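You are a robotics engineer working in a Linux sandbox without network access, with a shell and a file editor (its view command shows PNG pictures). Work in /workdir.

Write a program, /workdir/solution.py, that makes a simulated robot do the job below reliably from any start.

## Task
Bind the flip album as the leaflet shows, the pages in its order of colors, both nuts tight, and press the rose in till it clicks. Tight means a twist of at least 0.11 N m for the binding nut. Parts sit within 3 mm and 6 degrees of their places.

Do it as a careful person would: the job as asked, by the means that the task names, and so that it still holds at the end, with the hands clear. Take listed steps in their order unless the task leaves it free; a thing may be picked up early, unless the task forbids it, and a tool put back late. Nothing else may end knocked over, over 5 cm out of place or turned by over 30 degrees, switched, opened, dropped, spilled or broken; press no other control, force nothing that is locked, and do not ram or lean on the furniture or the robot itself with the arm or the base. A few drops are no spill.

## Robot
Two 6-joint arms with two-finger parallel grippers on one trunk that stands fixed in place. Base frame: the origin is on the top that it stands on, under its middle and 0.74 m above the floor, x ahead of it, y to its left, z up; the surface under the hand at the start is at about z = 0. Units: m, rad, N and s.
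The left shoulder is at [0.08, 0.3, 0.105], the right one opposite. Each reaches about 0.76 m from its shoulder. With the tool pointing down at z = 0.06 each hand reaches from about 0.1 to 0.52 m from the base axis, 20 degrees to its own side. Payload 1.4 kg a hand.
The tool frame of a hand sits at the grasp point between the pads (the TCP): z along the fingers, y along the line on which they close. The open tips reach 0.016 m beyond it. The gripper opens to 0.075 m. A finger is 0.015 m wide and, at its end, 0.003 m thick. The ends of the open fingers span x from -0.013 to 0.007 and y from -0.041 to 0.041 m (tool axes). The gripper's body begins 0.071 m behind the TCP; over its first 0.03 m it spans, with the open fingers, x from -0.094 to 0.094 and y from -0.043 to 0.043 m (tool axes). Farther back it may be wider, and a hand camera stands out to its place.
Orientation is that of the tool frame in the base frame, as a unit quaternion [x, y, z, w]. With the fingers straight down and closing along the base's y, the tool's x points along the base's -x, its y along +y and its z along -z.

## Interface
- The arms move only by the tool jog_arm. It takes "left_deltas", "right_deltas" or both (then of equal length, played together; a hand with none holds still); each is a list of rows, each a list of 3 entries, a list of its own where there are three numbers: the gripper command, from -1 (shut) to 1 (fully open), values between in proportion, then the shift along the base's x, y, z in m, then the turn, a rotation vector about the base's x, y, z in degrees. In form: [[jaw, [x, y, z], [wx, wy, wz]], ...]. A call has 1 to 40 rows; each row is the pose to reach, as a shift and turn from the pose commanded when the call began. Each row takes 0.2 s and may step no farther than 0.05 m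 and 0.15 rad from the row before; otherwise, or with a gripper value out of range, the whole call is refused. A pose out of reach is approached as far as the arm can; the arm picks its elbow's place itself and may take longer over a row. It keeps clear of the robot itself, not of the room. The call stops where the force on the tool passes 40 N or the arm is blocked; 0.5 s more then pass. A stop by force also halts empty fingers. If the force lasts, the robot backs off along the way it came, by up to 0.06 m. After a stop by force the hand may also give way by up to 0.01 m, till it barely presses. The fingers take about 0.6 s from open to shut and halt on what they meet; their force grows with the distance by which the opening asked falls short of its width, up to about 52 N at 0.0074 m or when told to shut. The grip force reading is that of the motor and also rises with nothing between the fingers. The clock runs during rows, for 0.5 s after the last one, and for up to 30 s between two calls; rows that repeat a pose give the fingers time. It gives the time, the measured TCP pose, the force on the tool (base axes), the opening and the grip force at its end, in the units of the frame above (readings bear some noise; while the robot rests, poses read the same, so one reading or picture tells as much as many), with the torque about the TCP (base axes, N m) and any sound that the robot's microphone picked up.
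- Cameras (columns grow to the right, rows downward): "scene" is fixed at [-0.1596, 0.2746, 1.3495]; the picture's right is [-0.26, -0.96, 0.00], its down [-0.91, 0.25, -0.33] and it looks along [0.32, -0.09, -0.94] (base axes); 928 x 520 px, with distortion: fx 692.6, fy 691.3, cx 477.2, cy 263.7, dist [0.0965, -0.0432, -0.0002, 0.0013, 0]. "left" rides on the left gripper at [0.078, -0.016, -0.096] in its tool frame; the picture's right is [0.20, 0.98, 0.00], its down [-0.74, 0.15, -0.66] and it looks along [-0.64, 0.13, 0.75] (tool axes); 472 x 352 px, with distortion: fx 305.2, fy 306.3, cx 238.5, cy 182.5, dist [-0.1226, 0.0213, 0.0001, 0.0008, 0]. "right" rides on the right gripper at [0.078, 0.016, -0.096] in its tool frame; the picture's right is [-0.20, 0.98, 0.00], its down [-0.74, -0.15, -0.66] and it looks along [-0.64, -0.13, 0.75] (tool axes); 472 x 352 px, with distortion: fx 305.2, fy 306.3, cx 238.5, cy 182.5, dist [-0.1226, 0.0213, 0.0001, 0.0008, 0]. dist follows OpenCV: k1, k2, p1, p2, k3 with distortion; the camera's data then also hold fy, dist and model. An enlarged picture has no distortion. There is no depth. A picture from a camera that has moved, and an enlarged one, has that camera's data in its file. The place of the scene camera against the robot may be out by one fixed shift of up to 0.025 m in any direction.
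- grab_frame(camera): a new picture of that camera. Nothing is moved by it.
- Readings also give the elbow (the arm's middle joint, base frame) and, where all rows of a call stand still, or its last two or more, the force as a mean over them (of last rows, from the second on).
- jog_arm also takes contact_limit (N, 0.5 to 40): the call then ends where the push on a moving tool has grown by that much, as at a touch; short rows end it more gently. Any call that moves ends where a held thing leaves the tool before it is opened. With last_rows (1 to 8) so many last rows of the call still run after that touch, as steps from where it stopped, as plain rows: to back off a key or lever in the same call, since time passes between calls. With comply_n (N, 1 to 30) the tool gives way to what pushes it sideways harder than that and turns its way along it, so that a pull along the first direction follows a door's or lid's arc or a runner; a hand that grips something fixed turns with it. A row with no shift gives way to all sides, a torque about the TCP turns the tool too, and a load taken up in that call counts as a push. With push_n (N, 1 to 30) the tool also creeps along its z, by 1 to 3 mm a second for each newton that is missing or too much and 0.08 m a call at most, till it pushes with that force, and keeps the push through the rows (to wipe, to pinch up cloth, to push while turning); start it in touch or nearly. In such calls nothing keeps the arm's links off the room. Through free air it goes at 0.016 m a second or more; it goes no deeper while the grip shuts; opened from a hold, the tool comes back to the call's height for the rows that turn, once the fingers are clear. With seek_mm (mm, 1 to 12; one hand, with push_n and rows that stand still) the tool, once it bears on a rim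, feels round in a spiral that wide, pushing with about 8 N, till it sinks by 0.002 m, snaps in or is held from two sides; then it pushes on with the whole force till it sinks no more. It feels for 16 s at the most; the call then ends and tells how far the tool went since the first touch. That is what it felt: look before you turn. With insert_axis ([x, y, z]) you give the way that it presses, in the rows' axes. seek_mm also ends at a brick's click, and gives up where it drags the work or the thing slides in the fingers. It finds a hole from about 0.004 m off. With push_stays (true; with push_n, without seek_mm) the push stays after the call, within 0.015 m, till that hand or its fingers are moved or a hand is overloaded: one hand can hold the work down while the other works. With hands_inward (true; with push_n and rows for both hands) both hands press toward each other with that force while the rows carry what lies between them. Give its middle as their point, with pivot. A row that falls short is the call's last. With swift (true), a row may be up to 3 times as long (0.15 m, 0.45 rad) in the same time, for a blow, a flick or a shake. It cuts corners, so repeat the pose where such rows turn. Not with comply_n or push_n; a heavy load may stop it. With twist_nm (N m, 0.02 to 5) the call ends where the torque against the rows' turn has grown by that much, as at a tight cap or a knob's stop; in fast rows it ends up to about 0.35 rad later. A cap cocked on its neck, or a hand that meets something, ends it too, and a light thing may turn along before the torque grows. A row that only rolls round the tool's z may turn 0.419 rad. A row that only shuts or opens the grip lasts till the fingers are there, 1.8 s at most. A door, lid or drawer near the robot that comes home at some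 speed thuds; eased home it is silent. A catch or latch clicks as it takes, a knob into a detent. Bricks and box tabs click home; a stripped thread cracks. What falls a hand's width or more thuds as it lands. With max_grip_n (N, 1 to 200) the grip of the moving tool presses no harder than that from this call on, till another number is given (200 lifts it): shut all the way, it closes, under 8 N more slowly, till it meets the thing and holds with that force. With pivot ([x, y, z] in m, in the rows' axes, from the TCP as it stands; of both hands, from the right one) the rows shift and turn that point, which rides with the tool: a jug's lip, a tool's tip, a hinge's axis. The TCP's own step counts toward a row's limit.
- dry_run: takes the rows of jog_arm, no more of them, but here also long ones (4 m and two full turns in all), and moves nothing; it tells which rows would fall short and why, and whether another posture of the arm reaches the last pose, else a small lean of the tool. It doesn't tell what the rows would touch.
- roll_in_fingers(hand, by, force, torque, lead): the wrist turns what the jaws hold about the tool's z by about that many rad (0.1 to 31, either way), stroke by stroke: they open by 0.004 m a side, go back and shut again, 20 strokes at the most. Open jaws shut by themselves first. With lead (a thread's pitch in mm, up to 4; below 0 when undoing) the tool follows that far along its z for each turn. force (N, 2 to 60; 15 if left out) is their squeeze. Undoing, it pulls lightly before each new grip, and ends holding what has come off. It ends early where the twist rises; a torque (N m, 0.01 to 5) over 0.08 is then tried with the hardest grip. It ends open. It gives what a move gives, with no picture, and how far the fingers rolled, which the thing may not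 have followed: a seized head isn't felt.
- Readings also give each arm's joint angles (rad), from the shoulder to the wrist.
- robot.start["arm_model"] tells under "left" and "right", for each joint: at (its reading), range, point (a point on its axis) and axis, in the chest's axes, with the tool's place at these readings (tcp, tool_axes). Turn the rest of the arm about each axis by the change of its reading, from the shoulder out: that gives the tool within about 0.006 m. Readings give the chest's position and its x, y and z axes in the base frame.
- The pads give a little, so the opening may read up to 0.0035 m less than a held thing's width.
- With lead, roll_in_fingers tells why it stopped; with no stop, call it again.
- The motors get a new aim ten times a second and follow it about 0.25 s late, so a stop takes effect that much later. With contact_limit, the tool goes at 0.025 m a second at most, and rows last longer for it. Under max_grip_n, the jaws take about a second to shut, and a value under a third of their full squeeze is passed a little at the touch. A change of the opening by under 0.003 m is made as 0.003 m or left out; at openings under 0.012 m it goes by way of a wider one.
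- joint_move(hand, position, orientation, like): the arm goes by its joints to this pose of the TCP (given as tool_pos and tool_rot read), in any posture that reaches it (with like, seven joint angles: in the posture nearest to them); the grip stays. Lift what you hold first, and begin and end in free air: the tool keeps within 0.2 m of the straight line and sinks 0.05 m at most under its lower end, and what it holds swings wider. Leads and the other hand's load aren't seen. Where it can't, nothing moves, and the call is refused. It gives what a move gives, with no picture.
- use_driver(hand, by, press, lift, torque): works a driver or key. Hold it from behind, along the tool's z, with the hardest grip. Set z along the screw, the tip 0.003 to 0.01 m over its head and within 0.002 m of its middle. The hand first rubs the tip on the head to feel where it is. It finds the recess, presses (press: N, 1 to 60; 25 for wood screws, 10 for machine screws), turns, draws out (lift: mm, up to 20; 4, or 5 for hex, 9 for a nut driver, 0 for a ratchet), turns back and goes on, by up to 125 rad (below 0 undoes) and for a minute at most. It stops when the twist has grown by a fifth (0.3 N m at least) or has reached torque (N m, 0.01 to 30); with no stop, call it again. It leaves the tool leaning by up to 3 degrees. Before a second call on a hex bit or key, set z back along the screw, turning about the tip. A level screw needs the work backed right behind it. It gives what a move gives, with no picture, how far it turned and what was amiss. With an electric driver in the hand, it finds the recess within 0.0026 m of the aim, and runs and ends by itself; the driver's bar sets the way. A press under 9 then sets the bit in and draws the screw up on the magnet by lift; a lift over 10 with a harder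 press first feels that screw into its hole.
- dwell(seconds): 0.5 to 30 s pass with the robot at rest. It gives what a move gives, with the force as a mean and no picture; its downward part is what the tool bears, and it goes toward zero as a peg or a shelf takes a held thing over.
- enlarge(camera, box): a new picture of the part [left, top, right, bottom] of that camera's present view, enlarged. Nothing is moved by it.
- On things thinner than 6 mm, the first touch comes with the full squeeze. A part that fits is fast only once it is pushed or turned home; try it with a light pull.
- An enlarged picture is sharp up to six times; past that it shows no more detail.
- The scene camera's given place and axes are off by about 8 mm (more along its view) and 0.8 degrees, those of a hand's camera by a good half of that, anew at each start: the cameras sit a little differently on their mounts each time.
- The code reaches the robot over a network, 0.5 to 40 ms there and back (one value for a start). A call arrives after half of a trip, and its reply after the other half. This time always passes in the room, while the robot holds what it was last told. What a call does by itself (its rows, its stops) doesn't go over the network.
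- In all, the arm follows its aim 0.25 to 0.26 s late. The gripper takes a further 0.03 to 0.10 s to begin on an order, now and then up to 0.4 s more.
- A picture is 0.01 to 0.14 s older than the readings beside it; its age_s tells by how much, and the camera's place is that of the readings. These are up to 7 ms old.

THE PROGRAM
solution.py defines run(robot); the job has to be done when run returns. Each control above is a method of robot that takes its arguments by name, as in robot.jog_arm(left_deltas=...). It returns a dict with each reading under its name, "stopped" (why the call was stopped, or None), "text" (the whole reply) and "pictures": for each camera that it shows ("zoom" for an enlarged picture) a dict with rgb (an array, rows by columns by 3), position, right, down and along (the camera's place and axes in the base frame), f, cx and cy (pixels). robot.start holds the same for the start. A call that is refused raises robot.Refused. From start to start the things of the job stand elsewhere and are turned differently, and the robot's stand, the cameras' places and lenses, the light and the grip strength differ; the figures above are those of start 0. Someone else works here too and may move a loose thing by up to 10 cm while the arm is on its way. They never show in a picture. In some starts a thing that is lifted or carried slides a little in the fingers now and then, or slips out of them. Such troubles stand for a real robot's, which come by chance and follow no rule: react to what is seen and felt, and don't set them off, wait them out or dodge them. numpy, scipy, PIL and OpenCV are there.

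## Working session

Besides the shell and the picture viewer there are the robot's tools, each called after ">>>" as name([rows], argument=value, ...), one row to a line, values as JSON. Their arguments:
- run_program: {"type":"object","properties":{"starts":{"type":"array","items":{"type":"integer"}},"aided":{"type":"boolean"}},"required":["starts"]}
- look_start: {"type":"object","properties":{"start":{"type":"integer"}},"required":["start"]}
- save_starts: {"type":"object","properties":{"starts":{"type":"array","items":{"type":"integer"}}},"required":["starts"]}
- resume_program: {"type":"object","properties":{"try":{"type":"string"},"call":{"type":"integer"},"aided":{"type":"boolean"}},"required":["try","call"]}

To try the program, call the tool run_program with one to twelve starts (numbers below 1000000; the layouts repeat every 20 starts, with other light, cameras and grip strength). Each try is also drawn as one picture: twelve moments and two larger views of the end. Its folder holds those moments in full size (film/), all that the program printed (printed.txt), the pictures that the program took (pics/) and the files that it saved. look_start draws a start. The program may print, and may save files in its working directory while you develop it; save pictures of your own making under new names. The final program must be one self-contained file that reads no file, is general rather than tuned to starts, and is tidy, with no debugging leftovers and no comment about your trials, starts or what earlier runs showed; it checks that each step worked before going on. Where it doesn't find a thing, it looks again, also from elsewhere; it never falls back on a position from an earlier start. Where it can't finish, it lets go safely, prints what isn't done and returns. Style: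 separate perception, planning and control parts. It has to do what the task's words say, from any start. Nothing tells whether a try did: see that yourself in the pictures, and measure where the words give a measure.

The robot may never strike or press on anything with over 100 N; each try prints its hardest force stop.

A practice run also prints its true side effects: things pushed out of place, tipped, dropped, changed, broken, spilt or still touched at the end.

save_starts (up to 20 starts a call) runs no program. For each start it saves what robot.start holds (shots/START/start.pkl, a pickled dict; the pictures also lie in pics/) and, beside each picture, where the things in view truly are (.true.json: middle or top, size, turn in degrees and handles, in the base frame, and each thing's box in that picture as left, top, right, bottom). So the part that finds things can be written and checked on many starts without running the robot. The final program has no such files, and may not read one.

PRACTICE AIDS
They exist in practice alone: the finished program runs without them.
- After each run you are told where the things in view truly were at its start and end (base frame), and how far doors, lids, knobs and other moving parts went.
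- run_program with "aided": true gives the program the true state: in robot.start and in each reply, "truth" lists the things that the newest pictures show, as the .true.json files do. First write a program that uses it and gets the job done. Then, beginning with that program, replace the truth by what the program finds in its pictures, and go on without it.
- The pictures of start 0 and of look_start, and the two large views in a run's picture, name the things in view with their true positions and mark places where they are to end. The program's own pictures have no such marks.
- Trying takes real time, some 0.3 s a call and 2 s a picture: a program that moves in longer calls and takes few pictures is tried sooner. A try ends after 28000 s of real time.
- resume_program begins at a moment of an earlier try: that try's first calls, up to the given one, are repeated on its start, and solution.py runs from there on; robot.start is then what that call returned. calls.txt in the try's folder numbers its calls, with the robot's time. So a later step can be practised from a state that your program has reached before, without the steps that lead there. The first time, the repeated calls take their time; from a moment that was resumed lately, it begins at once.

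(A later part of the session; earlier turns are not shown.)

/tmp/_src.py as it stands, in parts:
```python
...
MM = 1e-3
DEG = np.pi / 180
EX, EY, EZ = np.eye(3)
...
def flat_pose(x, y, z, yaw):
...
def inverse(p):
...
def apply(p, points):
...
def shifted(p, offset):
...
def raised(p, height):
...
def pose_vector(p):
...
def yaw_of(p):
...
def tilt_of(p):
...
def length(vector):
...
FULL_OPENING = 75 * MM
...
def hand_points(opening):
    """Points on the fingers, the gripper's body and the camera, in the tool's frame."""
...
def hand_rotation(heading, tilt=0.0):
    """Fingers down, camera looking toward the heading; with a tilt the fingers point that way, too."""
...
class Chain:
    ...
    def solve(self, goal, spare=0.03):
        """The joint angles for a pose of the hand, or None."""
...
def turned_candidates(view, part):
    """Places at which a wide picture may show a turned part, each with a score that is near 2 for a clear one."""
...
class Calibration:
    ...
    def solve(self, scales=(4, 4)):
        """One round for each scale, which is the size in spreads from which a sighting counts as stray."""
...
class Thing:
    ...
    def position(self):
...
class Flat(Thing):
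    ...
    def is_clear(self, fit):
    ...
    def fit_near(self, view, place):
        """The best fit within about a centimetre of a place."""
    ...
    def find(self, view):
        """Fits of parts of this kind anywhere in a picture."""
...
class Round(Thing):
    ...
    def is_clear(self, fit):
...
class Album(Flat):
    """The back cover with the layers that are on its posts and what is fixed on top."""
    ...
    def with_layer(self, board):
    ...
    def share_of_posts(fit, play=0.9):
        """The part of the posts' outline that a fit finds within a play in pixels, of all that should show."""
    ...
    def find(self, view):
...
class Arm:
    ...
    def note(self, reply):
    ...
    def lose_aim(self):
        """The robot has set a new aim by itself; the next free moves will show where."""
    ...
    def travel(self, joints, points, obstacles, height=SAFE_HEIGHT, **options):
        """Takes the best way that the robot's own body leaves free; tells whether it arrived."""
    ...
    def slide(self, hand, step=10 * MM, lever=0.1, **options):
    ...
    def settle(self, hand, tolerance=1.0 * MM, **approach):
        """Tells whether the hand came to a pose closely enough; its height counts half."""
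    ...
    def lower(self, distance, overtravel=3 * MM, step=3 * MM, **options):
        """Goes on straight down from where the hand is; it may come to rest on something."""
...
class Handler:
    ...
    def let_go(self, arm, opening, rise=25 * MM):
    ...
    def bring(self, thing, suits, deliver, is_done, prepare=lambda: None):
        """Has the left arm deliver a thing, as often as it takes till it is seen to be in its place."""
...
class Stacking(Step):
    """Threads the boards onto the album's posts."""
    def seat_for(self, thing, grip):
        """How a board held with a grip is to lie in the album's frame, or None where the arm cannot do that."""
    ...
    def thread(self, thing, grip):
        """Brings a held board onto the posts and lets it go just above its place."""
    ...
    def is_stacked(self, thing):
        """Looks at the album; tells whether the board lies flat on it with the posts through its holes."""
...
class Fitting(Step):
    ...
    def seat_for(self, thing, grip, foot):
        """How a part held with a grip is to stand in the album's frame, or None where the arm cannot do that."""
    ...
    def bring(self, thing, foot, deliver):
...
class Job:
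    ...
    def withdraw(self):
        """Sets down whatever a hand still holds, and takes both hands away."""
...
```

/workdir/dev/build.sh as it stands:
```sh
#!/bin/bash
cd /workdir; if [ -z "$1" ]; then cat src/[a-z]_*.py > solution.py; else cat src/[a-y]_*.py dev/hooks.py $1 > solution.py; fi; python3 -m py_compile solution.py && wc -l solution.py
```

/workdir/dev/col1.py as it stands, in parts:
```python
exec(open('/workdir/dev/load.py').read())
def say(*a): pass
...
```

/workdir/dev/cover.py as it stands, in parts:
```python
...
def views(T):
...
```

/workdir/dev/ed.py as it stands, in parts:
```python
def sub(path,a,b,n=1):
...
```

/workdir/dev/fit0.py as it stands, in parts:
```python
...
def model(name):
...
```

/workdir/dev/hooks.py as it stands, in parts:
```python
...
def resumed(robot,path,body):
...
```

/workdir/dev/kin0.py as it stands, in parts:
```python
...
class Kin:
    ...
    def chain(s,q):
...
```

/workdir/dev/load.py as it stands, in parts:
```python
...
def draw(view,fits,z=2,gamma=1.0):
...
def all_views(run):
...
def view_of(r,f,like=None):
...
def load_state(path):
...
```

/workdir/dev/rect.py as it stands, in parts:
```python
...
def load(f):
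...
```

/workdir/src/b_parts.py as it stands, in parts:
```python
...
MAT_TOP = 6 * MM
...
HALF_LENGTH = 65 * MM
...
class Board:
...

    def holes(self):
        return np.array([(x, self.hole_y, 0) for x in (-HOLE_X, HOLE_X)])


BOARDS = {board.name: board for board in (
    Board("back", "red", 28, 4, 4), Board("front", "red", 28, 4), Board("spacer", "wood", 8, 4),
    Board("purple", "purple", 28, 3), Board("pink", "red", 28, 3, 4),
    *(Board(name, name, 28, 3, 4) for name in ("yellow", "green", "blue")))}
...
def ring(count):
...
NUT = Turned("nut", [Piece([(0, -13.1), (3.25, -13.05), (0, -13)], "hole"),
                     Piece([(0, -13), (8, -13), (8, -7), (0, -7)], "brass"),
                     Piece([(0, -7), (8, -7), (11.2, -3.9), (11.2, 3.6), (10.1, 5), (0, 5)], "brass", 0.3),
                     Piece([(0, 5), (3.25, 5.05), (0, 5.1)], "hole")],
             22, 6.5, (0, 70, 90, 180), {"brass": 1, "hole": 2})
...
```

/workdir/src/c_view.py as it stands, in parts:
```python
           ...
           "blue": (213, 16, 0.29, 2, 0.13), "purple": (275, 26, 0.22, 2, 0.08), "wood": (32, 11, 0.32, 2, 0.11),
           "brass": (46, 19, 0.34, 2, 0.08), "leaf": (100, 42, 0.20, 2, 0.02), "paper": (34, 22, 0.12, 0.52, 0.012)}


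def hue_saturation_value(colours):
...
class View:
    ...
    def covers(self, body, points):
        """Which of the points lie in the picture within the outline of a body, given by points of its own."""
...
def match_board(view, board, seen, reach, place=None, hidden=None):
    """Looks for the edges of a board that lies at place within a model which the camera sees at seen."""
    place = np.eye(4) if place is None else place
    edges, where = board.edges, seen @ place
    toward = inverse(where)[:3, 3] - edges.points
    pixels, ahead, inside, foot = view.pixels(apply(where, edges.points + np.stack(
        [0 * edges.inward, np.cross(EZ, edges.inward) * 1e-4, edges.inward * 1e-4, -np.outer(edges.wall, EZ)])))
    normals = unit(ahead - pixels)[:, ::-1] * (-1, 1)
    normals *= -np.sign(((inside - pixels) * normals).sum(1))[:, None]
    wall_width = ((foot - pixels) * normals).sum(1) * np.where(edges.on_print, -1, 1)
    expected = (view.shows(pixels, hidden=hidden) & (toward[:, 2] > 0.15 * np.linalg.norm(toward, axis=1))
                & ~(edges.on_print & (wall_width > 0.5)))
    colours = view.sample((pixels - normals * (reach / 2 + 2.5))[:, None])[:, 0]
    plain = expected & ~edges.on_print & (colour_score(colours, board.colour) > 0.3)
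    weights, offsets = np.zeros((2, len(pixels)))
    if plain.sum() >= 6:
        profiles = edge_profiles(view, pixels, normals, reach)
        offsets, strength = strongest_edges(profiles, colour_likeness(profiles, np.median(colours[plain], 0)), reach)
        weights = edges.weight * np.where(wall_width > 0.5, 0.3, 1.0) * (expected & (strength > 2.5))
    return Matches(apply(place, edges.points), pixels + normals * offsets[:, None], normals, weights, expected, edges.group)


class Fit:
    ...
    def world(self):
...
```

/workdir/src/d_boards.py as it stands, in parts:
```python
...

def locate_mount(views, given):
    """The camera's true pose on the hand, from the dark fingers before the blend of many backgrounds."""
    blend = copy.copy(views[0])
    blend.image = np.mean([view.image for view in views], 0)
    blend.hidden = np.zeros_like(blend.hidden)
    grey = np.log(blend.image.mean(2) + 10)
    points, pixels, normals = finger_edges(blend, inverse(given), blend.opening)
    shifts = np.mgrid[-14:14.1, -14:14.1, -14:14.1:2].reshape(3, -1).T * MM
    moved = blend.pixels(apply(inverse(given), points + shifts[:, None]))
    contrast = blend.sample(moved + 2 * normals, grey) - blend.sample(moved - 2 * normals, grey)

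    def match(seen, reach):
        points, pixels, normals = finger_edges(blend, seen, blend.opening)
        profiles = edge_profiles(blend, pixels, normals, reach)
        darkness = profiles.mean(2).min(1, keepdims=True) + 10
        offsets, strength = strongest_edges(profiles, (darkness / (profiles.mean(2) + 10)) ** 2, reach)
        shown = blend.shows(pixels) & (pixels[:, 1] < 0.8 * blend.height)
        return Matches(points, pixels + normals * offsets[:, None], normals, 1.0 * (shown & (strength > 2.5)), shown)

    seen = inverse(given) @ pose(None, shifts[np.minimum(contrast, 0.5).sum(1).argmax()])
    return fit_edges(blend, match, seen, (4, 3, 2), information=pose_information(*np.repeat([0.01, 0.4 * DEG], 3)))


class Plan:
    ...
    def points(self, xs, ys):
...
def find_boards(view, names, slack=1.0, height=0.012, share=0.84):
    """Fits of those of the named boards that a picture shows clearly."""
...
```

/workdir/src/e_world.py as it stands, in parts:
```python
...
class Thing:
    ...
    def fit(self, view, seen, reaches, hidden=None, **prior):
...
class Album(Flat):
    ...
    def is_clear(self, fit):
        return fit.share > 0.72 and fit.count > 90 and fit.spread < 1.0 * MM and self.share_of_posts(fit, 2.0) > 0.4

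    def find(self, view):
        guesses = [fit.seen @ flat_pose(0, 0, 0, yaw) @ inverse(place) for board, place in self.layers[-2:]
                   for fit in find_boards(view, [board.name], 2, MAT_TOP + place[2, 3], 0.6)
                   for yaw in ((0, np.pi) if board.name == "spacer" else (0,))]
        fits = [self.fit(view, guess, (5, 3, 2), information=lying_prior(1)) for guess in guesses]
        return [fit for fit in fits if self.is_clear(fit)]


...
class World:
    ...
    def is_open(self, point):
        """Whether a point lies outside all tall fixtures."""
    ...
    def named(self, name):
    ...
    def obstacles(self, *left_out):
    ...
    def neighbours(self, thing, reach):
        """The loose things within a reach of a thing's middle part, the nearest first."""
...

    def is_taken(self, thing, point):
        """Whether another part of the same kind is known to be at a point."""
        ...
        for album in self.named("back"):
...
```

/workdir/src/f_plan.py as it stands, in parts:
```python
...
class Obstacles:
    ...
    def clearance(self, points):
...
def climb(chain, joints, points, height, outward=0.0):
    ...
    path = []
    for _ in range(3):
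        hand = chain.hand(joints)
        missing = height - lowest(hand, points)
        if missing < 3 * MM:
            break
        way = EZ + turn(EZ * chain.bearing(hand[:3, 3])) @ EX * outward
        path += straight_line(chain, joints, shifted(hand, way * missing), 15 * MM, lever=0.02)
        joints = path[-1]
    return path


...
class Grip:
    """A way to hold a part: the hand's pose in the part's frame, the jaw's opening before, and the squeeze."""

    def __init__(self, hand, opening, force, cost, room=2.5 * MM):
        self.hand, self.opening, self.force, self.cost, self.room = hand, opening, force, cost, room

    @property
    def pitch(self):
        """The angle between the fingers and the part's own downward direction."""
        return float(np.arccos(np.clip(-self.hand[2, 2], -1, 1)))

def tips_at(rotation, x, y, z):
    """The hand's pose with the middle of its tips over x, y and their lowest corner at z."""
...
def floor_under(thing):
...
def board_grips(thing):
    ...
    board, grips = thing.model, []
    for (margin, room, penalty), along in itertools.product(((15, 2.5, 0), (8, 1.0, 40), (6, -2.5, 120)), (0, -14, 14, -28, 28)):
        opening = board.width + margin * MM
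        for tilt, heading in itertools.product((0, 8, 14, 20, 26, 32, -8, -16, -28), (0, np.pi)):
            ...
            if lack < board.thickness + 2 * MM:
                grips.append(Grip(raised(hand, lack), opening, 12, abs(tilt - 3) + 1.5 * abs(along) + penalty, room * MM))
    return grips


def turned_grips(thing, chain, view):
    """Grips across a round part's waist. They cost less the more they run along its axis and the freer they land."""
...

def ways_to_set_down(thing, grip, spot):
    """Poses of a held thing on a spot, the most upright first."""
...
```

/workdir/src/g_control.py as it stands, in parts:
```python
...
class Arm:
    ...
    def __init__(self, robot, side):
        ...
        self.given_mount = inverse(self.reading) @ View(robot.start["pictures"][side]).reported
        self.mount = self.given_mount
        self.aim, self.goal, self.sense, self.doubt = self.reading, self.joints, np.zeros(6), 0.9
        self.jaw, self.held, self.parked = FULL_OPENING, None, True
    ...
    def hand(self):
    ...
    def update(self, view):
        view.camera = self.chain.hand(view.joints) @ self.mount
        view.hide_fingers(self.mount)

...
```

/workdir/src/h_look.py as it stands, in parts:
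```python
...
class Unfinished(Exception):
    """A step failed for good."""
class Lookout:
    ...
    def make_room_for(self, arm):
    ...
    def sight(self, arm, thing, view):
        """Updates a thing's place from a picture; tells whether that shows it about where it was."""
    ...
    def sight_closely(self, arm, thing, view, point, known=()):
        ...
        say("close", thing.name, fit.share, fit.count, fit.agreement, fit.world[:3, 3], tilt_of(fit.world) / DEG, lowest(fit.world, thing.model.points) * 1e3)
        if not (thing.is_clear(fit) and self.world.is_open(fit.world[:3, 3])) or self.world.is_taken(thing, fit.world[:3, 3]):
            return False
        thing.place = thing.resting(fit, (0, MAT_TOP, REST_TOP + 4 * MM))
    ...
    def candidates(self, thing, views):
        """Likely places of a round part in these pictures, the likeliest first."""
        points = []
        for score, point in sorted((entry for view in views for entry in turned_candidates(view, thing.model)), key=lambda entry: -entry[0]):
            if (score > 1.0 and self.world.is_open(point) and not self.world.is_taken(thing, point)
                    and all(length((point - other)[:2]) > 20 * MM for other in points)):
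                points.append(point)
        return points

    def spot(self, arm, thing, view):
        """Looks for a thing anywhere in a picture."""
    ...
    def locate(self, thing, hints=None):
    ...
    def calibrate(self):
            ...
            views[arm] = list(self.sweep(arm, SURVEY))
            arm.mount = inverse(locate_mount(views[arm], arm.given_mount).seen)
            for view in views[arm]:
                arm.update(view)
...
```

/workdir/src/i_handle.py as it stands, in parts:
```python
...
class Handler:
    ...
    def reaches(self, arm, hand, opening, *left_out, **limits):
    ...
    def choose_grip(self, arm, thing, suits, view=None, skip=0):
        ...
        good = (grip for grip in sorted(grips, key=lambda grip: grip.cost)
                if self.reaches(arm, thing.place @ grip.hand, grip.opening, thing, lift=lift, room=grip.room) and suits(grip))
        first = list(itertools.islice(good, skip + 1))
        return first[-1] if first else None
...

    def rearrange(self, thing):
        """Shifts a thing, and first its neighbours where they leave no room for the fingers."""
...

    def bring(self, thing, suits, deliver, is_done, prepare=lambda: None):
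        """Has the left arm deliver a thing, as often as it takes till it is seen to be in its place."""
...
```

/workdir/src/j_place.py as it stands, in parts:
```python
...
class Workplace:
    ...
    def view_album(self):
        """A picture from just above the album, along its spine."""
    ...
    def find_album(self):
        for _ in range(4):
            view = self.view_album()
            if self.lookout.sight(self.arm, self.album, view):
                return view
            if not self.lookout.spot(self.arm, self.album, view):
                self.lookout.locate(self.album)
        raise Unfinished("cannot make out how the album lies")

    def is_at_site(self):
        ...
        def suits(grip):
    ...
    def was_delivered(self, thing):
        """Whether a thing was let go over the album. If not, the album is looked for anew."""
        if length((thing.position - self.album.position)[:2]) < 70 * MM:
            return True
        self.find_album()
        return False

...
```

```bash
cd /workdir; cat > /tmp/e.py <<'E'
exec(open('/workdir/dev/ed.py').read())
sub('src/d_boards.py','''def locate_mount(views, given):''','''def white_balance(views):
    """Gains that take a camera's colour cast out, by the grey of the fingers."""
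    fingers = cv2.erode(views[0].hidden, np.ones((21, 21), np.uint8)) > 0
    fingers[int(0.85 * len(fingers)):] = False
    gains = FINGER_TINT / np.mean([view.rgb[fingers].mean(0) for view in views], 0)
    return (gains / gains.mean()).astype(np.float32)


def locate_mount(views, given):''')
sub('src/c_view.py','''0.52, 0.012)}
''','''0.52, 0.012)}
FINGER_TINT = np.array([1.076, 1.0, 0.931])
''')
sub('src/g_control.py','''        self.mount = self.given_mount
''','''        self.mount, self.gains = self.given_mount, np.ones(3, np.float32)
''')
sub('src/g_control.py','''        view.camera = self.chain.hand(view.joints) @ self.mount
''','''        view.camera, view.image = self.chain.hand(view.joints) @ self.mount, view.rgb * self.gains
''')
sub('src/h_look.py','''            arm.mount = inverse(locate_mount(views[arm], arm.given_mount).seen)
''','''            arm.mount, arm.gains = inverse(locate_mount(views[arm], arm.given_mount).seen), white_balance(views[arm])
''')
sub('src/b_parts.py','''    def holes(self):
''','''    def behind_panel(self, points, sights):
        """Which points of the board its raised panel hides along lines of sight."""
        rise = self.height + 0.5 * MM - points[:, 2:]
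        passing = points[:, :2] + sights[:, :2] * rise / np.maximum(sights[:, 2:], 1e-6)
        return (rise[:, 0] > 1 * MM) & (np.abs(passing + (0, 7.9 * MM)) < (56.7 * MM, 16.6 * MM)).all(1)

    def holes(self):
''')
sub('src/c_view.py','''                & ~(edges.on_print & (wall_width > 0.5)))''','''                & ~(edges.on_print & (wall_width > 0.5)) & ~board.behind_panel(edges.points, toward))''')
E
python3 /tmp/e.py; cat > /tmp/t5.py <<'E'
exec(open('/workdir/dev/load.py').read())
def say(*a): print(*a)
def balanced(run):
    L=all_views(run)
    g={s:white_balance([view_of(r,f) for r,f in L if r['side']==s and r['call']<62 and 'zoom' not in f]) for s in('left','right')}
    def get(call):
        r,f=[(r,f) for r,f in L if r['call']<=call][-1];v=view_of(r,f);v.image=v.rgb*g[r['side']];return v
    return get
get=balanced('/workdir/runs/047_start126')
for c in(24,27): print([(f.model.name,round(f.share,2)) for f in find_boards(get(c),BOARDS,3)])
get=balanced('/workdir/runs/047_start125')
a=Album(flat_pose(.2183,.1834,.0051,103.2*DEG))
for c in(113,117,121):
    f=a.fit_near(get(c),a.place);print(f.share,f.count,a.share_of_posts(f,2.0),a.is_clear(f))
for s,c,st,n in((127,324,None,'yellow'),(128,162,None,'pink'),(122,199,None,'pink')):
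    run='/workdir/runs/047_start%d'%s;get=balanced(run)
    st=max((p for p in glob.glob(run+'/state_*.pkl') if int(p.split('_')[-1][:-4])<c),key=lambda p:int(p.split('_')[-1][:-4]))
    a=load_state(st).work.album.with_layer(BOARDS[n])
    for f in a.find(get(c)):
        m=f.matches;on=m.expected&(m.groups<40)
        print(s,f.share,a.share_of_posts(f,2.0),a.share_of_posts(f),on.sum(),tilt_of(f.world)/DEG)
E
python3 /tmp/t5.py
```

```text
[('spacer', 1.0), ('front', 1.0), ('spacer', 0.98), ('spacer', 0.98), ('yellow', 0.93)]
[('spacer', 1.0), ('front', 0.99), ('blue', 0.86)]
0.659156976744186 108 0.9444444444444444 False
0.8209175084175084 157 0.9791666666666666 True
0.7307060755336617 106 0.9814814814814815 True
127 0.8996099386724388 0.525 0.325 19 17.675749992996856
128 0.9058400092882851 0.5 0.5 0 10.663481969451892
```

```bash
cd /workdir; cat >> dev/load.py <<'E'
def balanced(run):
    L=all_views(run)
    g={s:white_balance([view_of(r,f) for r,f in L if r['side']==s and r['call']<62 and 'zoom' not in f]) for s in('left','right')}
    def get(call):
        r,f=[(r,f) for r,f in L if r['call']<=call][-1];v=view_of(r,f);v.image=v.rgb*g[r['side']];return v
    get.gains=g
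    return get
def state_before(run,c):
    return load_state(max((p for p in glob.glob(run+'/state_*.pkl') if int(p.split('_')[-1][:-4])<=c),key=lambda p:int(p.split('_')[-1][:-4])))
E
cat > /tmp/t6.py <<'E'
exec(open('/workdir/dev/load.py').read())
get=balanced('/workdir/runs/047_start125')
a=Album(flat_pose(.2183,.1834,.0051,103.2*DEG));o=[]
for c in(113,121):
    v=get(c);f=a.fit_near(v,a.place);o.append(draw(v,[f],4)[150:750,600:1400])
cv2.imwrite('/workdir/v/a.png',np.hstack(o))
E
python3 /tmp/t6.py
```

```text
(no output)
```

View /workdir/v/a.png

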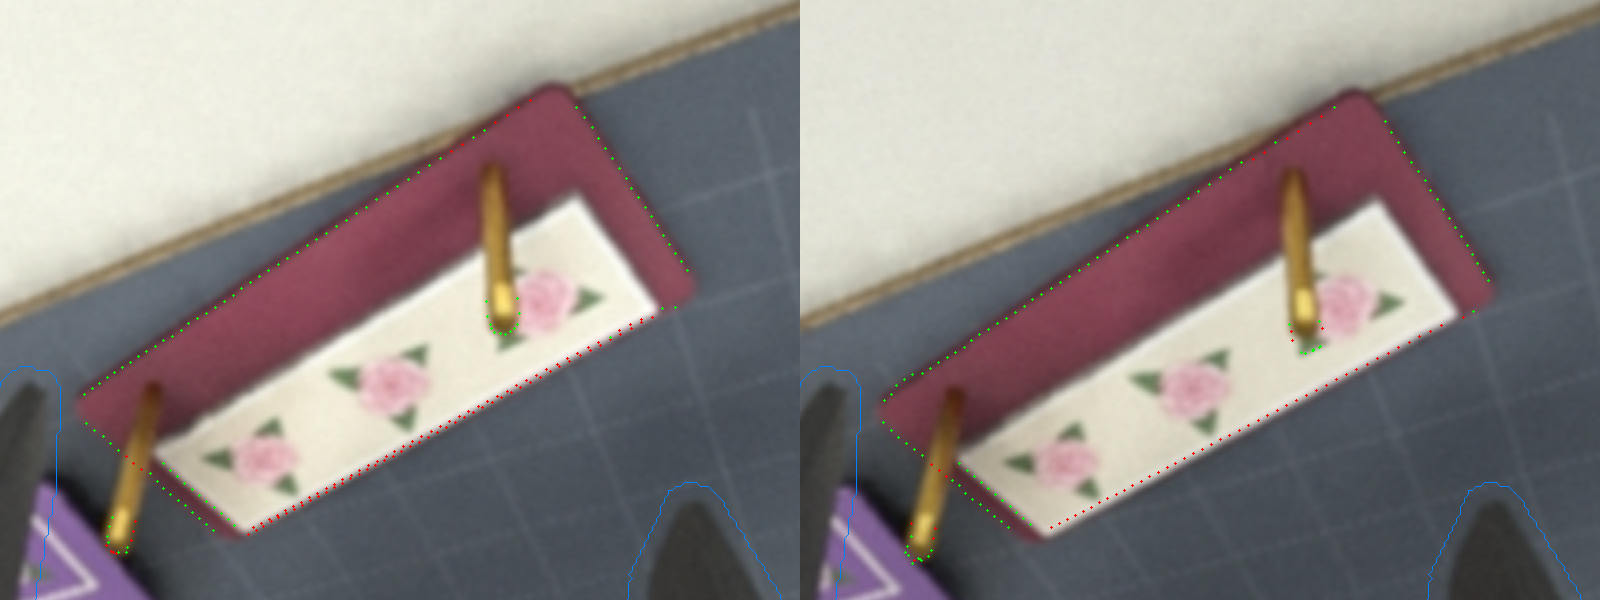

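```bash
cd /workdir; cat > /tmp/e.py <<'E'
exec(open('/workdir/dev/ed.py').read())
s=open('src/b_parts.py').read();a=s.index('    def behind_panel');b=s.index('    def holes(self)')
s=s[:a]+'''    def obscured(self, sights):
        """Which edge points border on a strip of the board that its raised panel hides along their lines of sight."""
        points, panel = self.edges.points[:, :2], self.height - self.thickness
        slant = sights[:, :2] / np.maximum(sights[:, 2:], 1e-6) * (panel + 0.5 * MM)
        behind_panel = (np.abs(points + slant + (0, 7.9 * MM)) < (57.5 * MM, 17.4 * MM)).all(1)
        beyond_board = (np.abs(points - slant) + 1.5 * MM > (HALF_LENGTH, self.half_width)).any(1)
        return (panel > 0) & (self.edges.wall > 0) & np.where(self.edges.on_print, beyond_board, behind_panel)

'''+s[b:];open('src/b_parts.py','w').write(s)
sub('src/c_view.py','~board.behind_panel(edges.points, toward)','~board.obscured(toward)')
sub('src/e_world.py','''        return fit.share > 0.72 and fit.count > 90 and fit.spread < 1.0 * MM and self.share_of_posts(fit, 2.0) > 0.4
''','''        return (fit.share > 0.72 and fit.count > 90 and fit.spread < 1.0 * MM and self.share_of_posts(fit, 2.0) > 0.4
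                and (len(self.layers) == 1 or tilt_of(fit.world) < 8 * DEG))
''')
sub('src/e_world.py','''        return [fit for fit in fits if self.is_clear(fit)]
''','''        return [fit for fit in fits if self.is_clear(fit) and (self.fittings or self.share_of_posts(fit, 2.0) > 0.6)]
''')
sub('src/e_world.py','''    def is_taken(self''','''    def may_be(self, thing, view, point):
        """Whether what a picture shows at a point can be a round part. The yellow page's flowers look much like nuts."""
        lookalikes = self.named("yellow") if thing.model is NUT else []
        return (self.is_open(point) and not self.is_taken(thing, point)
                and not any(view.covers(apply(page.place, page.model.points), point[None])[0] for page in lookalikes))

    def is_taken(self''')
sub('src/h_look.py','''        if not (thing.is_clear(fit) and self.world.is_open(fit.world[:3, 3])) or self.world.is_taken(thing, fit.world[:3, 3]):
''','''        if not (thing.is_clear(fit) and self.world.may_be(thing, view, fit.world[:3, 3])):
''')
sub('src/h_look.py','''        points = []
        for score, point in sorted((entry for view in views for entry in turned_candidates(view, thing.model)), key=lambda entry: -entry[0]):
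            if (score > 1.0 and self.world.is_open(point) and not self.world.is_taken(thing, point)
                    and all(length((point - other)[:2]) > 20 * MM for other in points)):
                points.append(point)
''','''        scored = [(score, point) for view in views for score, point in turned_candidates(view, thing.model)
                  if score > 1.0 and self.world.may_be(thing, view, point)]
        points = []
        for _, point in sorted(scored, key=lambda entry: -entry[0]):
            if all(length((point - other)[:2]) > 20 * MM for other in points):
                points.append(point)
''')
sub('src/j_place.py','''        for _ in range(4):
            view = self.view_album()
            if self.lookout.sight(self.arm, self.album, view):
                return view
            if not self.lookout.spot(self.arm, self.album, view):
                self.lookout.locate(self.album)
        raise Unfinished("cannot make out how the album lies")
''','''        for _ in range(3):
            view = self.view_album()
            if self.lookout.sight(self.arm, self.album, view):
                return
            if not self.lookout.spot(self.arm, self.album, view):
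                self.lookout.locate(self.album)
''')
sub('src/j_place.py','''        """Whether a thing was let go over the album. If not, the album is looked for anew."""
        if length((thing.position - self.album.position)[:2]) < 70 * MM:
            return True
        self.find_album()
''','''        """Whether a thing left the hand over the album. If it was taken back instead, the album is looked for anew."""
        if length((thing.position - self.album.position)[:2]) < 70 * MM:
            return True
        if not thing.lost:
            self.find_album()
''')
sub('src/f_plan.py','''    """A way to hold a part: the hand's pose in the part's frame, the jaw's opening before, and the squeeze."""

    def __init__(self, hand, opening, force, cost, room=2.5 * MM):
        self.hand, self.opening, self.force, self.cost, self.room = hand, opening, force, cost, room
''','''    """A way to hold a part: the hand's pose in the part's frame, the jaw's opening before, and the squeeze.

    The fingers need some room round them, except on the last stretch of their way down, which they may spare.
    """

    def __init__(self, hand, opening, force, cost, room, spare=0.0):
        self.hand, self.opening, self.force, self.cost, self.room, self.spare = hand, opening, force, cost, room, spare
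''')
sub('src/f_plan.py','''    for (margin, room, penalty), along in itertools.product(((15, 2.5, 0), (8, 1.0, 40), (6, -2.5, 120)), (0, -14, 14, -28, 28)):
''','''    kinds = ((15, 2.5, 0, 0), (8, 1.0, 0, 40), (7, -1.0, 5, 110)) if tilt_of(thing.place) < 30 * DEG else ()
    for (margin, room, spare, penalty), along in itertools.product(kinds, (0, -14, 14, -28, 28)):
''')
sub('src/f_plan.py','''+ penalty, room * MM))
    return grips


def turned''','''+ penalty, room * MM, spare * MM))
    return grips


def turned''')
sub('src/f_plan.py','''def ways_to_set_down(''','''def ways_to_drag(thing, obstacles, distance):
    """Level shifts of a board, the best first: down its slope, if it has one, and to where there is room."""
    footprint = apply(thing.place, thing.model.points) * (1, 1, 0) + EZ * (MAT_TOP + 4 * MM)

    def merit(way):
        room = np.mean([min(obstacles.clearance(point[None] + way * distance), 12 * MM) for point in footprint])
        return room + 20 * MM * (way @ thing.place[:3, 2])

    return [way * distance for way in sorted(np.c_[ring(16), np.zeros(16)], key=merit, reverse=True)]


def ways_to_set_down(''')
sub('src/i_handle.py','''                if self.reaches(arm, thing.place @ grip.hand, grip.opening, thing, lift=lift, room=grip.room) and suits(grip))
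''','''                if self.reaches(arm, raised(thing.place @ grip.hand, grip.spare), grip.opening, thing, lift=lift, room=grip.room)
                and suits(grip))
''')
s=open('src/i_handle.py').read();a=s.index('    def rearrange');b=s.index('    def bring')
s=s[:a]+'''    def drag(self, thing):
        """Pulls a board along under the tips of the shut fingers, off what it leans on; tells whether it followed."""
        arm, before = self.left, thing.position
        start = apply(thing.place, EZ * thing.model.height)
        shift = ways_to_drag(thing, self.world.obstacles(thing), 40 * MM)[0]
        hands = [tips_at(hand_rotation(yaw_of(thing.place) + heading, tilt * DEG), *start) for tilt in (0, 15, -15, 30) for heading in (0, np.pi)]
        hand = next((hand for hand in hands if all(self.reaches(arm, shifted(hand, part * shift), 0.0, thing) for part in (0, 1))), None)
        self.lookout.make_room_for(arm)
        arm.jaw = 0.0
        if hand is None or not arm.travel(arm.chain.solve(raised(hand, 14 * MM)), hand_points(0.0), self.world.obstacles()):
            return False
        arm.settle(raised(hand, 8 * MM), 1.5 * MM, stages=1)
        arm.lower(arm.hand[2, 3] - hand[2, 3] + 3 * MM, overtravel=0)
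        sink = start[2] - floor_under(thing) - thing.model.height + 4 * MM
        arm.slide(shifted(hand, shift - EZ * sink), step=4 * MM, free=False)
        say("drag", thing.name, shift, arm.force, pose_vector(inverse(shifted(hand, shift - EZ * sink)) @ arm.hand))
        arm.slide(raised(arm.hand, 25 * MM), lever=0.03)
        self.lookout.locate(thing)
        return length(thing.position - before) > 8 * MM

    def rearrange(self, thing):
        """Shifts a thing. Where the fingers find no room, it is dragged free or a neighbour is shifted instead."""
        if self.shift(thing) or (isinstance(thing, Flat) and self.drag(thing)):
            return
        if not any(self.shift(neighbour) for neighbour in self.world.neighbours(thing, 35 * MM)):
            raise Unfinished(f"no way to take hold of the {thing.name}")
        self.lookout.locate(thing)

'''+s[b:];open('src/i_handle.py','w').write(s)
E
python3 /tmp/e.py; python3 /tmp/t5.py; grep -n "find_album()" src/*.py; grep -E "checkpoint|LETGO" runs/047_start12[0237-9]/log.txt | awk -F: '{a[$1]=a[$1] " | " $2} END{for(k in a) print k, substr(a[k],length(a[k])-150)}'
```

```text
[('spacer', 1.0), ('front', 1.0), ('spacer', 0.98), ('spacer', 0.98), ('yellow', 0.93)]
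[('spacer', 1.0), ('front', 0.99), ('blue', 0.86)]
0.8741496598639457 107 0.9444444444444444 True
0.8209175084175084 157 0.9791666666666666 True
0.8974732750242955 109 0.9814814814814815 True
src/j_place.py:59:            self.find_album()
src/j_place.py:87:            self.find_album()
src/m_nuts.py:123:                self.work.find_album()
src/m_nuts.py:133:        self.work.find_album()
runs/047_start129/log.txt  checkpoint surveyed | c80 == checkpoint stack the spacer | c92 LETGO back 11 13 [0.269 0.2221 0.0216] | c112 LETGO spacer 26 31 [0.2521 0.2323 0.0825]
runs/047_start120/log.txt oint stack the green page | c357 == checkpoint stack the spacer | c379 == checkpoint stack the blue page | c390 LETGO blue 13 14 [0.2166 0.2429 0.0704]
runs/047_start128/log.txt heckpoint stack the spacer | c140 == checkpoint stack the pink page | c155 LETGO pink 9 15 [0.1987 0.2071 0.0981] | c162 == checkpoint stack the spacer
runs/047_start127/log.txt 0.2859 0.1841 0.0953] | c299 == checkpoint stack the yellow page | c312 LETGO yellow 13 14 [0.2095 0.1964 0.0691] | c324 == checkpoint stack the spacer
runs/047_start123/log.txt  checkpoint surveyed | c81 == checkpoint stack the spacer | c99 LETGO back 8 25 [0.2101 0.1392 0.0488] | c150 LETGO spacer 20 21 [0.2479 0.1816 0.0675]
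runs/047_start122/log.txt  stack the spacer | c108 LETGO back 1 13 [0.2311 0.2017 0.0454] | c176 == checkpoint stack the pink page | c192 LETGO pink 15 18 [0.2136 0.2028 0.0716]
```

```bash
cd /workdir; for x in 120:390 122:192 123:150 127:312 128:155 129:112; do grep -E "^ *${x#*:}\b" runs/047_start${x%:*}/calls.txt | cut -c1-100; done; grep -E "sight back" runs/047_start123/log.txt | head -8;  grep -E "back" runs/047_start129/log.txt | head -12
cat > dev/r1.py <<'E'
import glob,re
CASES={120:(390,379,'blue',(0.2166,0.2429),None),122:(192,176,'pink',(0.2136,0.2028),None),123:(150,81,'spacer',(0.2479,0.1816),(0.268,0.1675,-122.5)),
       127:(312,299,'yellow',(0.2095,0.1964),None),128:(155,140,'pink',(0.1987,0.2071),None),129:(112,80,'spacer',(0.2521,0.2323),(0.2693,0.2249,-107.6))}
def run(robot):
    def pos(s,c): return [j for j in pickle.load(open('/workdir/runs/047_start%d/jogs.pkl'%s,'rb'))[1] if j[0]==c][0][3]['left_tool_pos']
    s=min(CASES,key=lambda s:length(np.array(pos(s,CASES[s][0]))-robot.start['left_tool_pos']));call,state,name,hint,album=CASES[s];print('case',s)
    def body(job):
        CALLS[0]=call
        for a in job.arms: a.gains=np.ones(3,np.float32);a.note(robot.start);a.lose_aim();a.held=None
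        w=job.work;a=w.arm;a.parked=False;job.arms[1].parked=length(job.arms[1].joints-job.arms[1].chain.rest)<.2
        if album: w.album.place=flat_pose(album[0],album[1],MAT_TOP,album[2]*DEG)
        t=max(w.world.named(name),key=lambda t:t.position[1]);t.place=flat_pose(*hint,.07,0);t.lost=True
        w.handler.let_go(a,FULL_OPENING,10*MM)
        st=Stacking(w)
        try:
            assert not st.is_stacked(t)
            w.handler.bring(t,lambda g:st.seat_for(t,g) is not None,lambda g:st.thread(t,g),lambda:st.is_stacked(t),w.set_up);print('RECOVERED')
        finally: job.withdraw()
    resumed(robot,'/workdir/runs/047_start%d/state_%d.pkl'%(s,state),body)
E
dev/build.sh dev/r1.py; python3 dev/lint.py
```

```text
390 481.6 s jog_arm
192 272.1 s jog_arm
150 212.9 s jog_arm
312 419.9 s jog_arm
155 207.6 s jog_arm
112 175.2 s jog_arm
c85 sight back 0.9483 210 (1.2 1.0 -0.1 | -0.4 0.6 -0.2) 6.341 4.467
c108 sight back 0.2459 33 (-14.6 20.6 -8.2 | 0.3 0.4 -5.0) 41.32 2.613
c112 sight back 0.9494 200 (0.3 0.8 0.2 | 0.2 -0.0 -0.2) 7.675 0.8171
c119 sight back 0.9583 217 (-0.3 -0.1 -0.9 | -0.2 0.5 0.2) 6.262 0.1277
c139 sight back 0.9674 243 (1.5 0.4 0.1 | -0.2 -0.0 -0.4) 6.064 0.1791
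c158 sight back 0.6576 85 (-1.2 -0.1 -0.2 | -0.0 -0.2 0.3) 5.775 0.2358
c162 sight back 0.6899 91 (-1.4 -0.3 0.1 | -0.1 -0.6 0.0) 6.131 0.5717
c172 sight back 0.6876 132 (-0.2 0.4 0.1 | -0.0 -0.1 0.0) 6.065 0.117
c83 sight back 0.9531 223 (0.7 -1.0 -0.1 | 0.3 -0.4 -0.5) 5.997 0.1935
c88 grip back 3 0.0554 13 (0.5 -0.7 -3.2 | -0.0 0.1 0.0)
c92 LETGO back 11 13 [0.269 0.2221 0.0216]
c92 SETBACK back 0.0655 [0.269 0.2221 0.0216]
c100 sight back 0.9641 245 (-2.1 0.2 -14.2 | 1.0 -0.0 3.4) 5.686 0.1774
c119 sight back 0.8038 162 (0.2 -0.1 -1.3 | -0.2 -0.1 0.0) 4.735 0.2168
c123 sight back 0.7297 95 (0.2 -2.3 -2.0 | -4.8 -1.2 -0.8) 4.028 4.949
c134 spotted back [0.2693 0.2249 0.0064] [-0.3 -0 -107.6]
c137 sight back 0.8305 201 (1.0 0.4 -0.6 | 0.2 0.1 -0.4) 5.822 0.1511
c142 grip back 3 0.0554 8.4 (-0.4 0.4 -3.3 | -0.1 0.1 -0.1)
c157 sight back 0.8152 216 (-0.4 -2.6 -0.0 | -0.3 0.1 0.3) 5.998 0.2956
c163 sight back 0.8467 204 (1.4 0.8 0.1 | 0.1 -0.2 -0.4) 6.11 0.2576
2681 solution.py
unknown attrs ['ModuleType', 'Pickler', 'Unpickler', 'WeakSet', 'as_matrix', 'as_rotvec', 'dry_run', 'enlarge', 'flush', 'format_exc', 'from_matrix', 'from_quat', 'grab_frame', 'islice', 'jog_arm', 'lru_cache', 'modules', 'product', 'write']
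unused ['guarded', 'run', 'do', 'persistent_id', 'persistent_load', 'PICS']
```

>>> resume_program(try="047_start120", call=390, aided=true)

```text
start 120: the program ran to its end; ended at 524 s after 36 calls; force stops 0; side effects: none; picture: runs/048_start120/film.png
truly, at the start (base frame, m): back cover middle [0.164, 0.191, 0.031], turned 152.0 degrees; spacer strip middle [0.435, 0.306, 0.017], turned 0.0 degrees; album page middle [0.34, 0.031, 0.019], turned -90.0 degrees; spacer strip middle [0.435, 0.263, 0.017], turned 0.0 degrees; album page middle [0.254, 0.401, 0.019], turned -90.0 degrees; spacer strip middle [0.435, 0.22, 0.017], turned 0.0 degrees; album page middle [0.426, 0.031, 0.019], turned -90.0 degrees; spacer strip middle [0.435, 0.177, 0.017], turned 0.0 degrees; album page middle [0.426, 0.401, 0.019], turned -90.0 degrees; spacer strip middle [0.435, 0.134, 0.017], turned 0.0 degrees; album page middle [0.254, 0.031, 0.017], turned -90.0 degrees; front cover middle [0.34, 0.405, 0.017], turned -90.0 degrees; binding nut middle [0.365, -0.126, 0.015], turned -45.0 degrees; binding nut middle [0.336, -0.183, 0.01], turned 19.0 degrees; paper rose middle [0.207, 0.57, 0.016], turned 97.0 degrees; spacer rest middle [0.435, 0.22, 0.011], turned -90.0 degrees
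truly, at the end (base frame, m): back cover middle [0.269, 0.223, 0.033], turned -111.0 degrees; album page middle [0.268, 0.22, 0.032], turned -111.0 degrees; spacer strip middle [0.288, 0.216, 0.033], turned -111.0 degrees; album page middle [0.234, 0.237, 0.027], turned -111.0 degrees; spacer strip middle [0.435, 0.134, 0.017], turned 0.0 degrees; album page middle [0.254, 0.031, 0.017], turned -90.0 degrees; front cover middle [0.34, 0.405, 0.017], turned -90.0 degrees; binding nut middle [0.365, -0.126, 0.015], turned -45.0 degrees; binding nut middle [0.336, -0.183, 0.01], turned 19.0 degrees; paper rose middle [0.207, 0.57, 0.016], turned 97.0 degrees; spacer rest middle [0.435, 0.22, 0.011], turned -90.0 degrees; project board middle [0.475, 0.22, 0.003], turned -90.0 degrees; page rest middle [0.34, 0.405, 0.011], turned -90.0 degrees; leaflet middle [0.656, 0.22, 0.139], turned -90.0 degrees; rose holder middle [0.3, 0.535, 0.013], turned -90.0 degrees; page rest middle [0.34, 0.035, 0.011], turned -90.0 degrees
case 120
arrange(thing)
    ~~~~~~~~~~~~~~^^^^^^^
  File "solution.py", line 2063, in rearrange
    raise Unfinished(f"no way to take hold of the {thing.name}")
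sol.Unfinished: no way to take hold of the blue
```

>>> resume_program(try="047_start122", call=192, aided=true)

```text
start 122: the program ran to its end; ended at 756 s after 408 calls; force stops 0; side effects: none; picture: runs/049_start122/film.png
truly, at the start (base frame, m): back cover middle [0.233, 0.209, 0.033], turned -174.0 degrees; spacer strip middle [0.426, 0.26, 0.017], turned 1.0 degrees; album page middle [0.336, -0.016, 0.019], turned -89.0 degrees; spacer strip middle [0.426, 0.217, 0.017], turned 1.0 degrees; album page middle [0.243, 0.352, 0.019], turned -89.0 degrees; spacer strip middle [0.427, 0.174, 0.017], turned 1.0 degrees; album page middle [0.422, -0.015, 0.019], turned -89.0 degrees; spacer strip middle [0.428, 0.131, 0.017], turned 1.0 degrees; album page middle [0.415, 0.355, 0.019], turned -89.0 degrees; spacer strip middle [0.429, 0.088, 0.017], turned 1.0 degrees; album page middle [0.25, -0.018, 0.017], turned -89.0 degrees; front cover middle [0.329, 0.358, 0.017], turned -89.0 degrees; binding nut middle [0.213, -0.184, 0.015], turned 172.0 degrees; binding nut middle [0.157, -0.075, 0.009], turned 24.0 degrees; paper rose middle [0.19, 0.487, 0.016], turned -40.0 degrees; page rest middle [0.329, 0.358, 0.011], turned -89.0 degrees
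truly, at the end (base frame, m): back cover middle [0.257, 0.17, 0.033], turned -120.0 degrees; spacer strip middle [0.274, 0.16, 0.012], turned -120.0 degrees; album page middle [0.235, 0.156, 0.018], turned -132.0 degrees; spacer strip middle [0.426, 0.214, 0.017], turned 1.0 degrees; album page middle [0.243, 0.352, 0.018], turned -89.0 degrees; spacer strip middle [0.427, 0.171, 0.017], turned 1.0 degrees; album page middle [0.422, -0.015, 0.018], turned -89.0 degrees; spacer strip middle [0.428, 0.128, 0.017], turned 1.0 degrees; album page middle [0.415, 0.355, 0.018], turned -89.0 degrees; spacer strip middle [0.429, 0.085, 0.017], turned 1.0 degrees; album page middle [0.25, -0.018, 0.016], turned -89.0 degrees; front cover middle [0.329, 0.358, 0.017], turned -89.0 degrees; binding nut middle [0.213, -0.184, 0.015], turned 172.0 degrees; binding nut middle [0.157, -0.075, 0.009], turned 24.0 degrees; paper rose middle [0.19, 0.487, 0.016], turned -40.0 degrees; page rest middle [0.329, 0.358, 0.01], turned -89.0 degrees
case 122
^^^^^^^^^^^^^^^^^^^^^^^^^^^^^^^^^^^^^^
  File "solution.py", line 2076, in bring
    raise Unfinished(f"the {thing.name} does not get to its place")
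sol.Unfinished: the pink does not get to its place
```

>>> resume_program(try="047_start123", call=150, aided=true)

```text
start 123: the program ran to its end; ended at 271 s after 48 calls; force stops 0; side effects: none; picture: runs/050_start123/film.png
truly, at the start (base frame, m): back cover middle [0.179, 0.131, 0.032], turned 152.0 degrees; spacer strip middle [0.431, 0.252, 0.017], turned 0.0 degrees; album page middle [0.335, -0.023, 0.019], turned -90.0 degrees; spacer strip middle [0.431, 0.209, 0.017], turned 0.0 degrees; album page middle [0.251, 0.347, 0.019], turned -90.0 degrees; spacer strip middle [0.431, 0.166, 0.017], turned 0.0 degrees; album page middle [0.421, -0.023, 0.019], turned -90.0 degrees; spacer strip middle [0.431, 0.123, 0.017], turned 0.0 degrees; album page middle [0.423, 0.347, 0.019], turned -90.0 degrees; spacer strip middle [0.431, 0.08, 0.017], turned 0.0 degrees; album page middle [0.249, -0.023, 0.017], turned -90.0 degrees; front cover middle [0.337, 0.351, 0.017], turned -90.0 degrees; binding nut middle [0.271, -0.162, 0.015], turned -56.0 degrees; binding nut middle [0.189, -0.178, 0.015], turned 178.0 degrees; paper rose middle [0.332, 0.437, 0.016], turned 60.0 degrees; page rest middle [0.337, 0.351, 0.011], turned -90.0 degrees
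truly, at the end (base frame, m): back cover middle [0.265, 0.168, 0.033], turned -123.0 degrees; spacer strip middle [0.282, 0.157, 0.012], turned 57.0 degrees; album page middle [0.335, -0.023, 0.019], turned -90.0 degrees; spacer strip middle [0.431, 0.209, 0.017], turned 0.0 degrees; album page middle [0.251, 0.347, 0.019], turned -90.0 degrees; spacer strip middle [0.431, 0.166, 0.017], turned 0.0 degrees; album page middle [0.421, -0.023, 0.019], turned -90.0 degrees; spacer strip middle [0.431, 0.123, 0.017], turned 0.0 degrees; album page middle [0.423, 0.347, 0.019], turned -90.0 degrees; spacer strip middle [0.431, 0.08, 0.017], turned 0.0 degrees; album page middle [0.249, -0.023, 0.017], turned -90.0 degrees; front cover middle [0.337, 0.351, 0.017], turned -90.0 degrees; binding nut middle [0.271, -0.162, 0.015], turned -56.0 degrees; binding nut middle [0.189, -0.178, 0.015], turned 178.0 degrees; paper rose middle [0.332, 0.437, 0.016], turned 60.0 degrees; page rest middle [0.337, 0.351, 0.011], turned -90.0 degrees
case 123
RECOVERED
```

>>> resume_program(try="047_start127", call=312, aided=true)

```text
start 127: the program ran to its end; ended at 506 s after 77 calls; force stops 0; side effects: none; picture: runs/051_start127/film.png
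truly, at the start (base frame, m): spacer strip middle [0.424, 0.26, 0.017], turned 0.0 degrees; album page middle [0.328, -0.015, 0.019], turned -90.0 degrees; spacer strip middle [0.424, 0.217, 0.017], turned 0.0 degrees; album page middle [0.243, 0.355, 0.019], turned -90.0 degrees; spacer strip middle [0.424, 0.174, 0.017], turned 0.0 degrees; album page middle [0.414, -0.015, 0.019], turned -90.0 degrees; spacer strip middle [0.424, 0.131, 0.017], turned 0.0 degrees; album page middle [0.415, 0.355, 0.019], turned -90.0 degrees; spacer strip middle [0.424, 0.088, 0.017], turned 0.0 degrees; album page middle [0.242, -0.015, 0.017], turned -90.0 degrees; front cover middle [0.329, 0.359, 0.017], turned -90.0 degrees; binding nut middle [0.381, -0.146, 0.015], turned -55.0 degrees; binding nut middle [0.185, -0.165, 0.015], turned -35.0 degrees; paper rose middle [0.493, 0.383, 0.016], turned -131.0 degrees; page rest middle [0.329, 0.359, 0.011], turned -90.0 degrees; spacer rest middle [0.424, 0.174, 0.011], turned -90.0 degrees
truly, at the end (base frame, m): back cover middle [0.262, 0.174, 0.033], turned -124.0 degrees; album page middle [0.26, 0.17, 0.018], turned -124.0 degrees; spacer strip middle [0.279, 0.162, 0.019], turned 56.0 degrees; album page middle [0.238, 0.188, 0.023], turned -124.0 degrees; spacer strip middle [0.424, 0.174, 0.017], turned 0.0 degrees; album page middle [0.414, -0.015, 0.019], turned -90.0 degrees; spacer strip middle [0.424, 0.131, 0.017], turned 0.0 degrees; album page middle [0.415, 0.355, 0.019], turned -90.0 degrees; spacer strip middle [0.424, 0.088, 0.017], turned 0.0 degrees; album page middle [0.242, -0.015, 0.017], turned -90.0 degrees; front cover middle [0.329, 0.359, 0.017], turned -90.0 degrees; binding nut middle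 [0.381, -0.146, 0.015], turned -55.0 degrees; binding nut middle [0.185, -0.165, 0.015], turned -35.0 degrees; paper rose middle [0.493, 0.383, 0.016], turned -131.0 degrees; page rest middle [0.329, 0.359, 0.011], turned -90.0 degrees; spacer rest middle [0.424, 0.174, 0.011], turned -90.0 degrees
case 127
range(thing)
    ~~~~~~~~~~~~~~^^^^^^^
  File "solution.py", line 2063, in rearrange
    raise Unfinished(f"no way to take hold of the {thing.name}")
sol.Unfinished: no way to take hold of the yellow
```

>>> resume_program(try="047_start128", call=155, aided=true)

```text
start 128: the program ran to its end; ended at 259 s after 49 calls; force stops 0; side effects: none; picture: runs/052_start128/film.png
truly, at the start (base frame, m): back cover middle [0.215, 0.177, 0.033], turned 5.0 degrees; spacer strip middle [0.385, 0.306, 0.017], turned 0.0 degrees; album page middle [0.29, 0.031, 0.019], turned -90.0 degrees; spacer strip middle [0.385, 0.263, 0.017], turned 0.0 degrees; album page middle [0.204, 0.401, 0.019], turned -90.0 degrees; spacer strip middle [0.385, 0.22, 0.017], turned 0.0 degrees; album page middle [0.376, 0.031, 0.019], turned -90.0 degrees; spacer strip middle [0.385, 0.177, 0.017], turned 0.0 degrees; album page middle [0.376, 0.401, 0.019], turned -90.0 degrees; spacer strip middle [0.385, 0.134, 0.017], turned 0.0 degrees; album page middle [0.204, 0.031, 0.017], turned -90.0 degrees; front cover middle [0.29, 0.405, 0.017], turned -90.0 degrees; binding nut middle [0.143, -0.144, 0.015], turned -127.0 degrees; binding nut middle [0.107, -0.056, 0.009], turned 64.0 degrees; paper rose middle [0.144, 0.462, 0.016], turned -54.0 degrees; spacer rest middle [0.385, 0.22, 0.011], turned -90.0 degrees
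truly, at the end (base frame, m): back cover middle [0.22, 0.222, 0.033], turned -115.0 degrees; spacer strip middle [0.238, 0.214, 0.012], turned -116.0 degrees; album page middle [0.219, 0.218, 0.018], turned -115.0 degrees; spacer strip middle [0.385, 0.263, 0.017], turned 0.0 degrees; album page middle [0.204, 0.401, 0.019], turned -90.0 degrees; spacer strip middle [0.385, 0.22, 0.017], turned 0.0 degrees; album page middle [0.376, 0.031, 0.019], turned -90.0 degrees; spacer strip middle [0.385, 0.177, 0.017], turned 0.0 degrees; album page middle [0.376, 0.401, 0.019], turned -90.0 degrees; spacer strip middle [0.385, 0.134, 0.017], turned 0.0 degrees; album page middle [0.204, 0.031, 0.017], turned -90.0 degrees; front cover middle [0.29, 0.405, 0.017], turned -90.0 degrees; binding nut middle [0.143, -0.144, 0.015], turned -127.0 degrees; binding nut middle [0.107, -0.056, 0.009], turned 64.0 degrees; paper rose middle [0.144, 0.462, 0.016], turned -54.0 degrees; spacer rest middle [0.385, 0.22, 0.011], turned -90.0 degrees
case 128
RECOVERED
```

>>> resume_program(try="047_start129", call=112, aided=true)

```text
start 129: the program ran to its end; ended at 228 s after 45 calls; force stops 0; side effects: none; picture: runs/053_start129/film.png
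truly, at the start (base frame, m): back cover middle [0.265, 0.217, 0.033], turned -57.0 degrees; spacer strip middle [0.44, 0.301, 0.017], turned -1.0 degrees; album page middle [0.342, 0.027, 0.019], turned -91.0 degrees; spacer strip middle [0.44, 0.258, 0.017], turned -1.0 degrees; album page middle [0.26, 0.398, 0.019], turned -91.0 degrees; spacer strip middle [0.439, 0.215, 0.017], turned -1.0 degrees; album page middle [0.428, 0.026, 0.019], turned -91.0 degrees; spacer strip middle [0.439, 0.172, 0.017], turned -1.0 degrees; album page middle [0.432, 0.396, 0.019], turned -91.0 degrees; spacer strip middle [0.438, 0.129, 0.017], turned -1.0 degrees; album page middle [0.256, 0.028, 0.017], turned -91.0 degrees; front cover middle [0.346, 0.401, 0.017], turned -91.0 degrees; binding nut middle [0.1, -0.025, 0.009], turned 0.0 degrees; binding nut middle [0.284, -0.069, 0.015], turned 15.0 degrees; paper rose middle [0.323, 0.648, 0.011], turned 58.0 degrees; spacer rest middle [0.439, 0.215, 0.011], turned -91.0 degrees
truly, at the end (base frame, m): back cover middle [0.272, 0.22, 0.033], turned -109.0 degrees; spacer strip middle [0.291, 0.213, 0.012], turned 71.0 degrees; album page middle [0.342, 0.027, 0.018], turned -91.0 degrees; spacer strip middle [0.44, 0.256, 0.017], turned 0.0 degrees; album page middle [0.26, 0.398, 0.018], turned -91.0 degrees; spacer strip middle [0.439, 0.213, 0.017], turned -1.0 degrees; album page middle [0.428, 0.026, 0.018], turned -91.0 degrees; spacer strip middle [0.439, 0.17, 0.017], turned -1.0 degrees; album page middle [0.432, 0.396, 0.018], turned -91.0 degrees; spacer strip middle [0.439, 0.127, 0.017], turned 0.0 degrees; album page middle [0.256, 0.028, 0.016], turned -91.0 degrees; front cover middle [0.346,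 0.401, 0.017], turned -91.0 degrees; binding nut middle [0.1, -0.025, 0.009], turned 0.0 degrees; binding nut middle [0.284, -0.069, 0.015], turned 15.0 degrees; paper rose middle [0.323, 0.648, 0.011], turned 58.0 degrees; spacer rest middle [0.439, 0.212, 0.011], turned -90.0 degrees
case 129
RECOVERED
```

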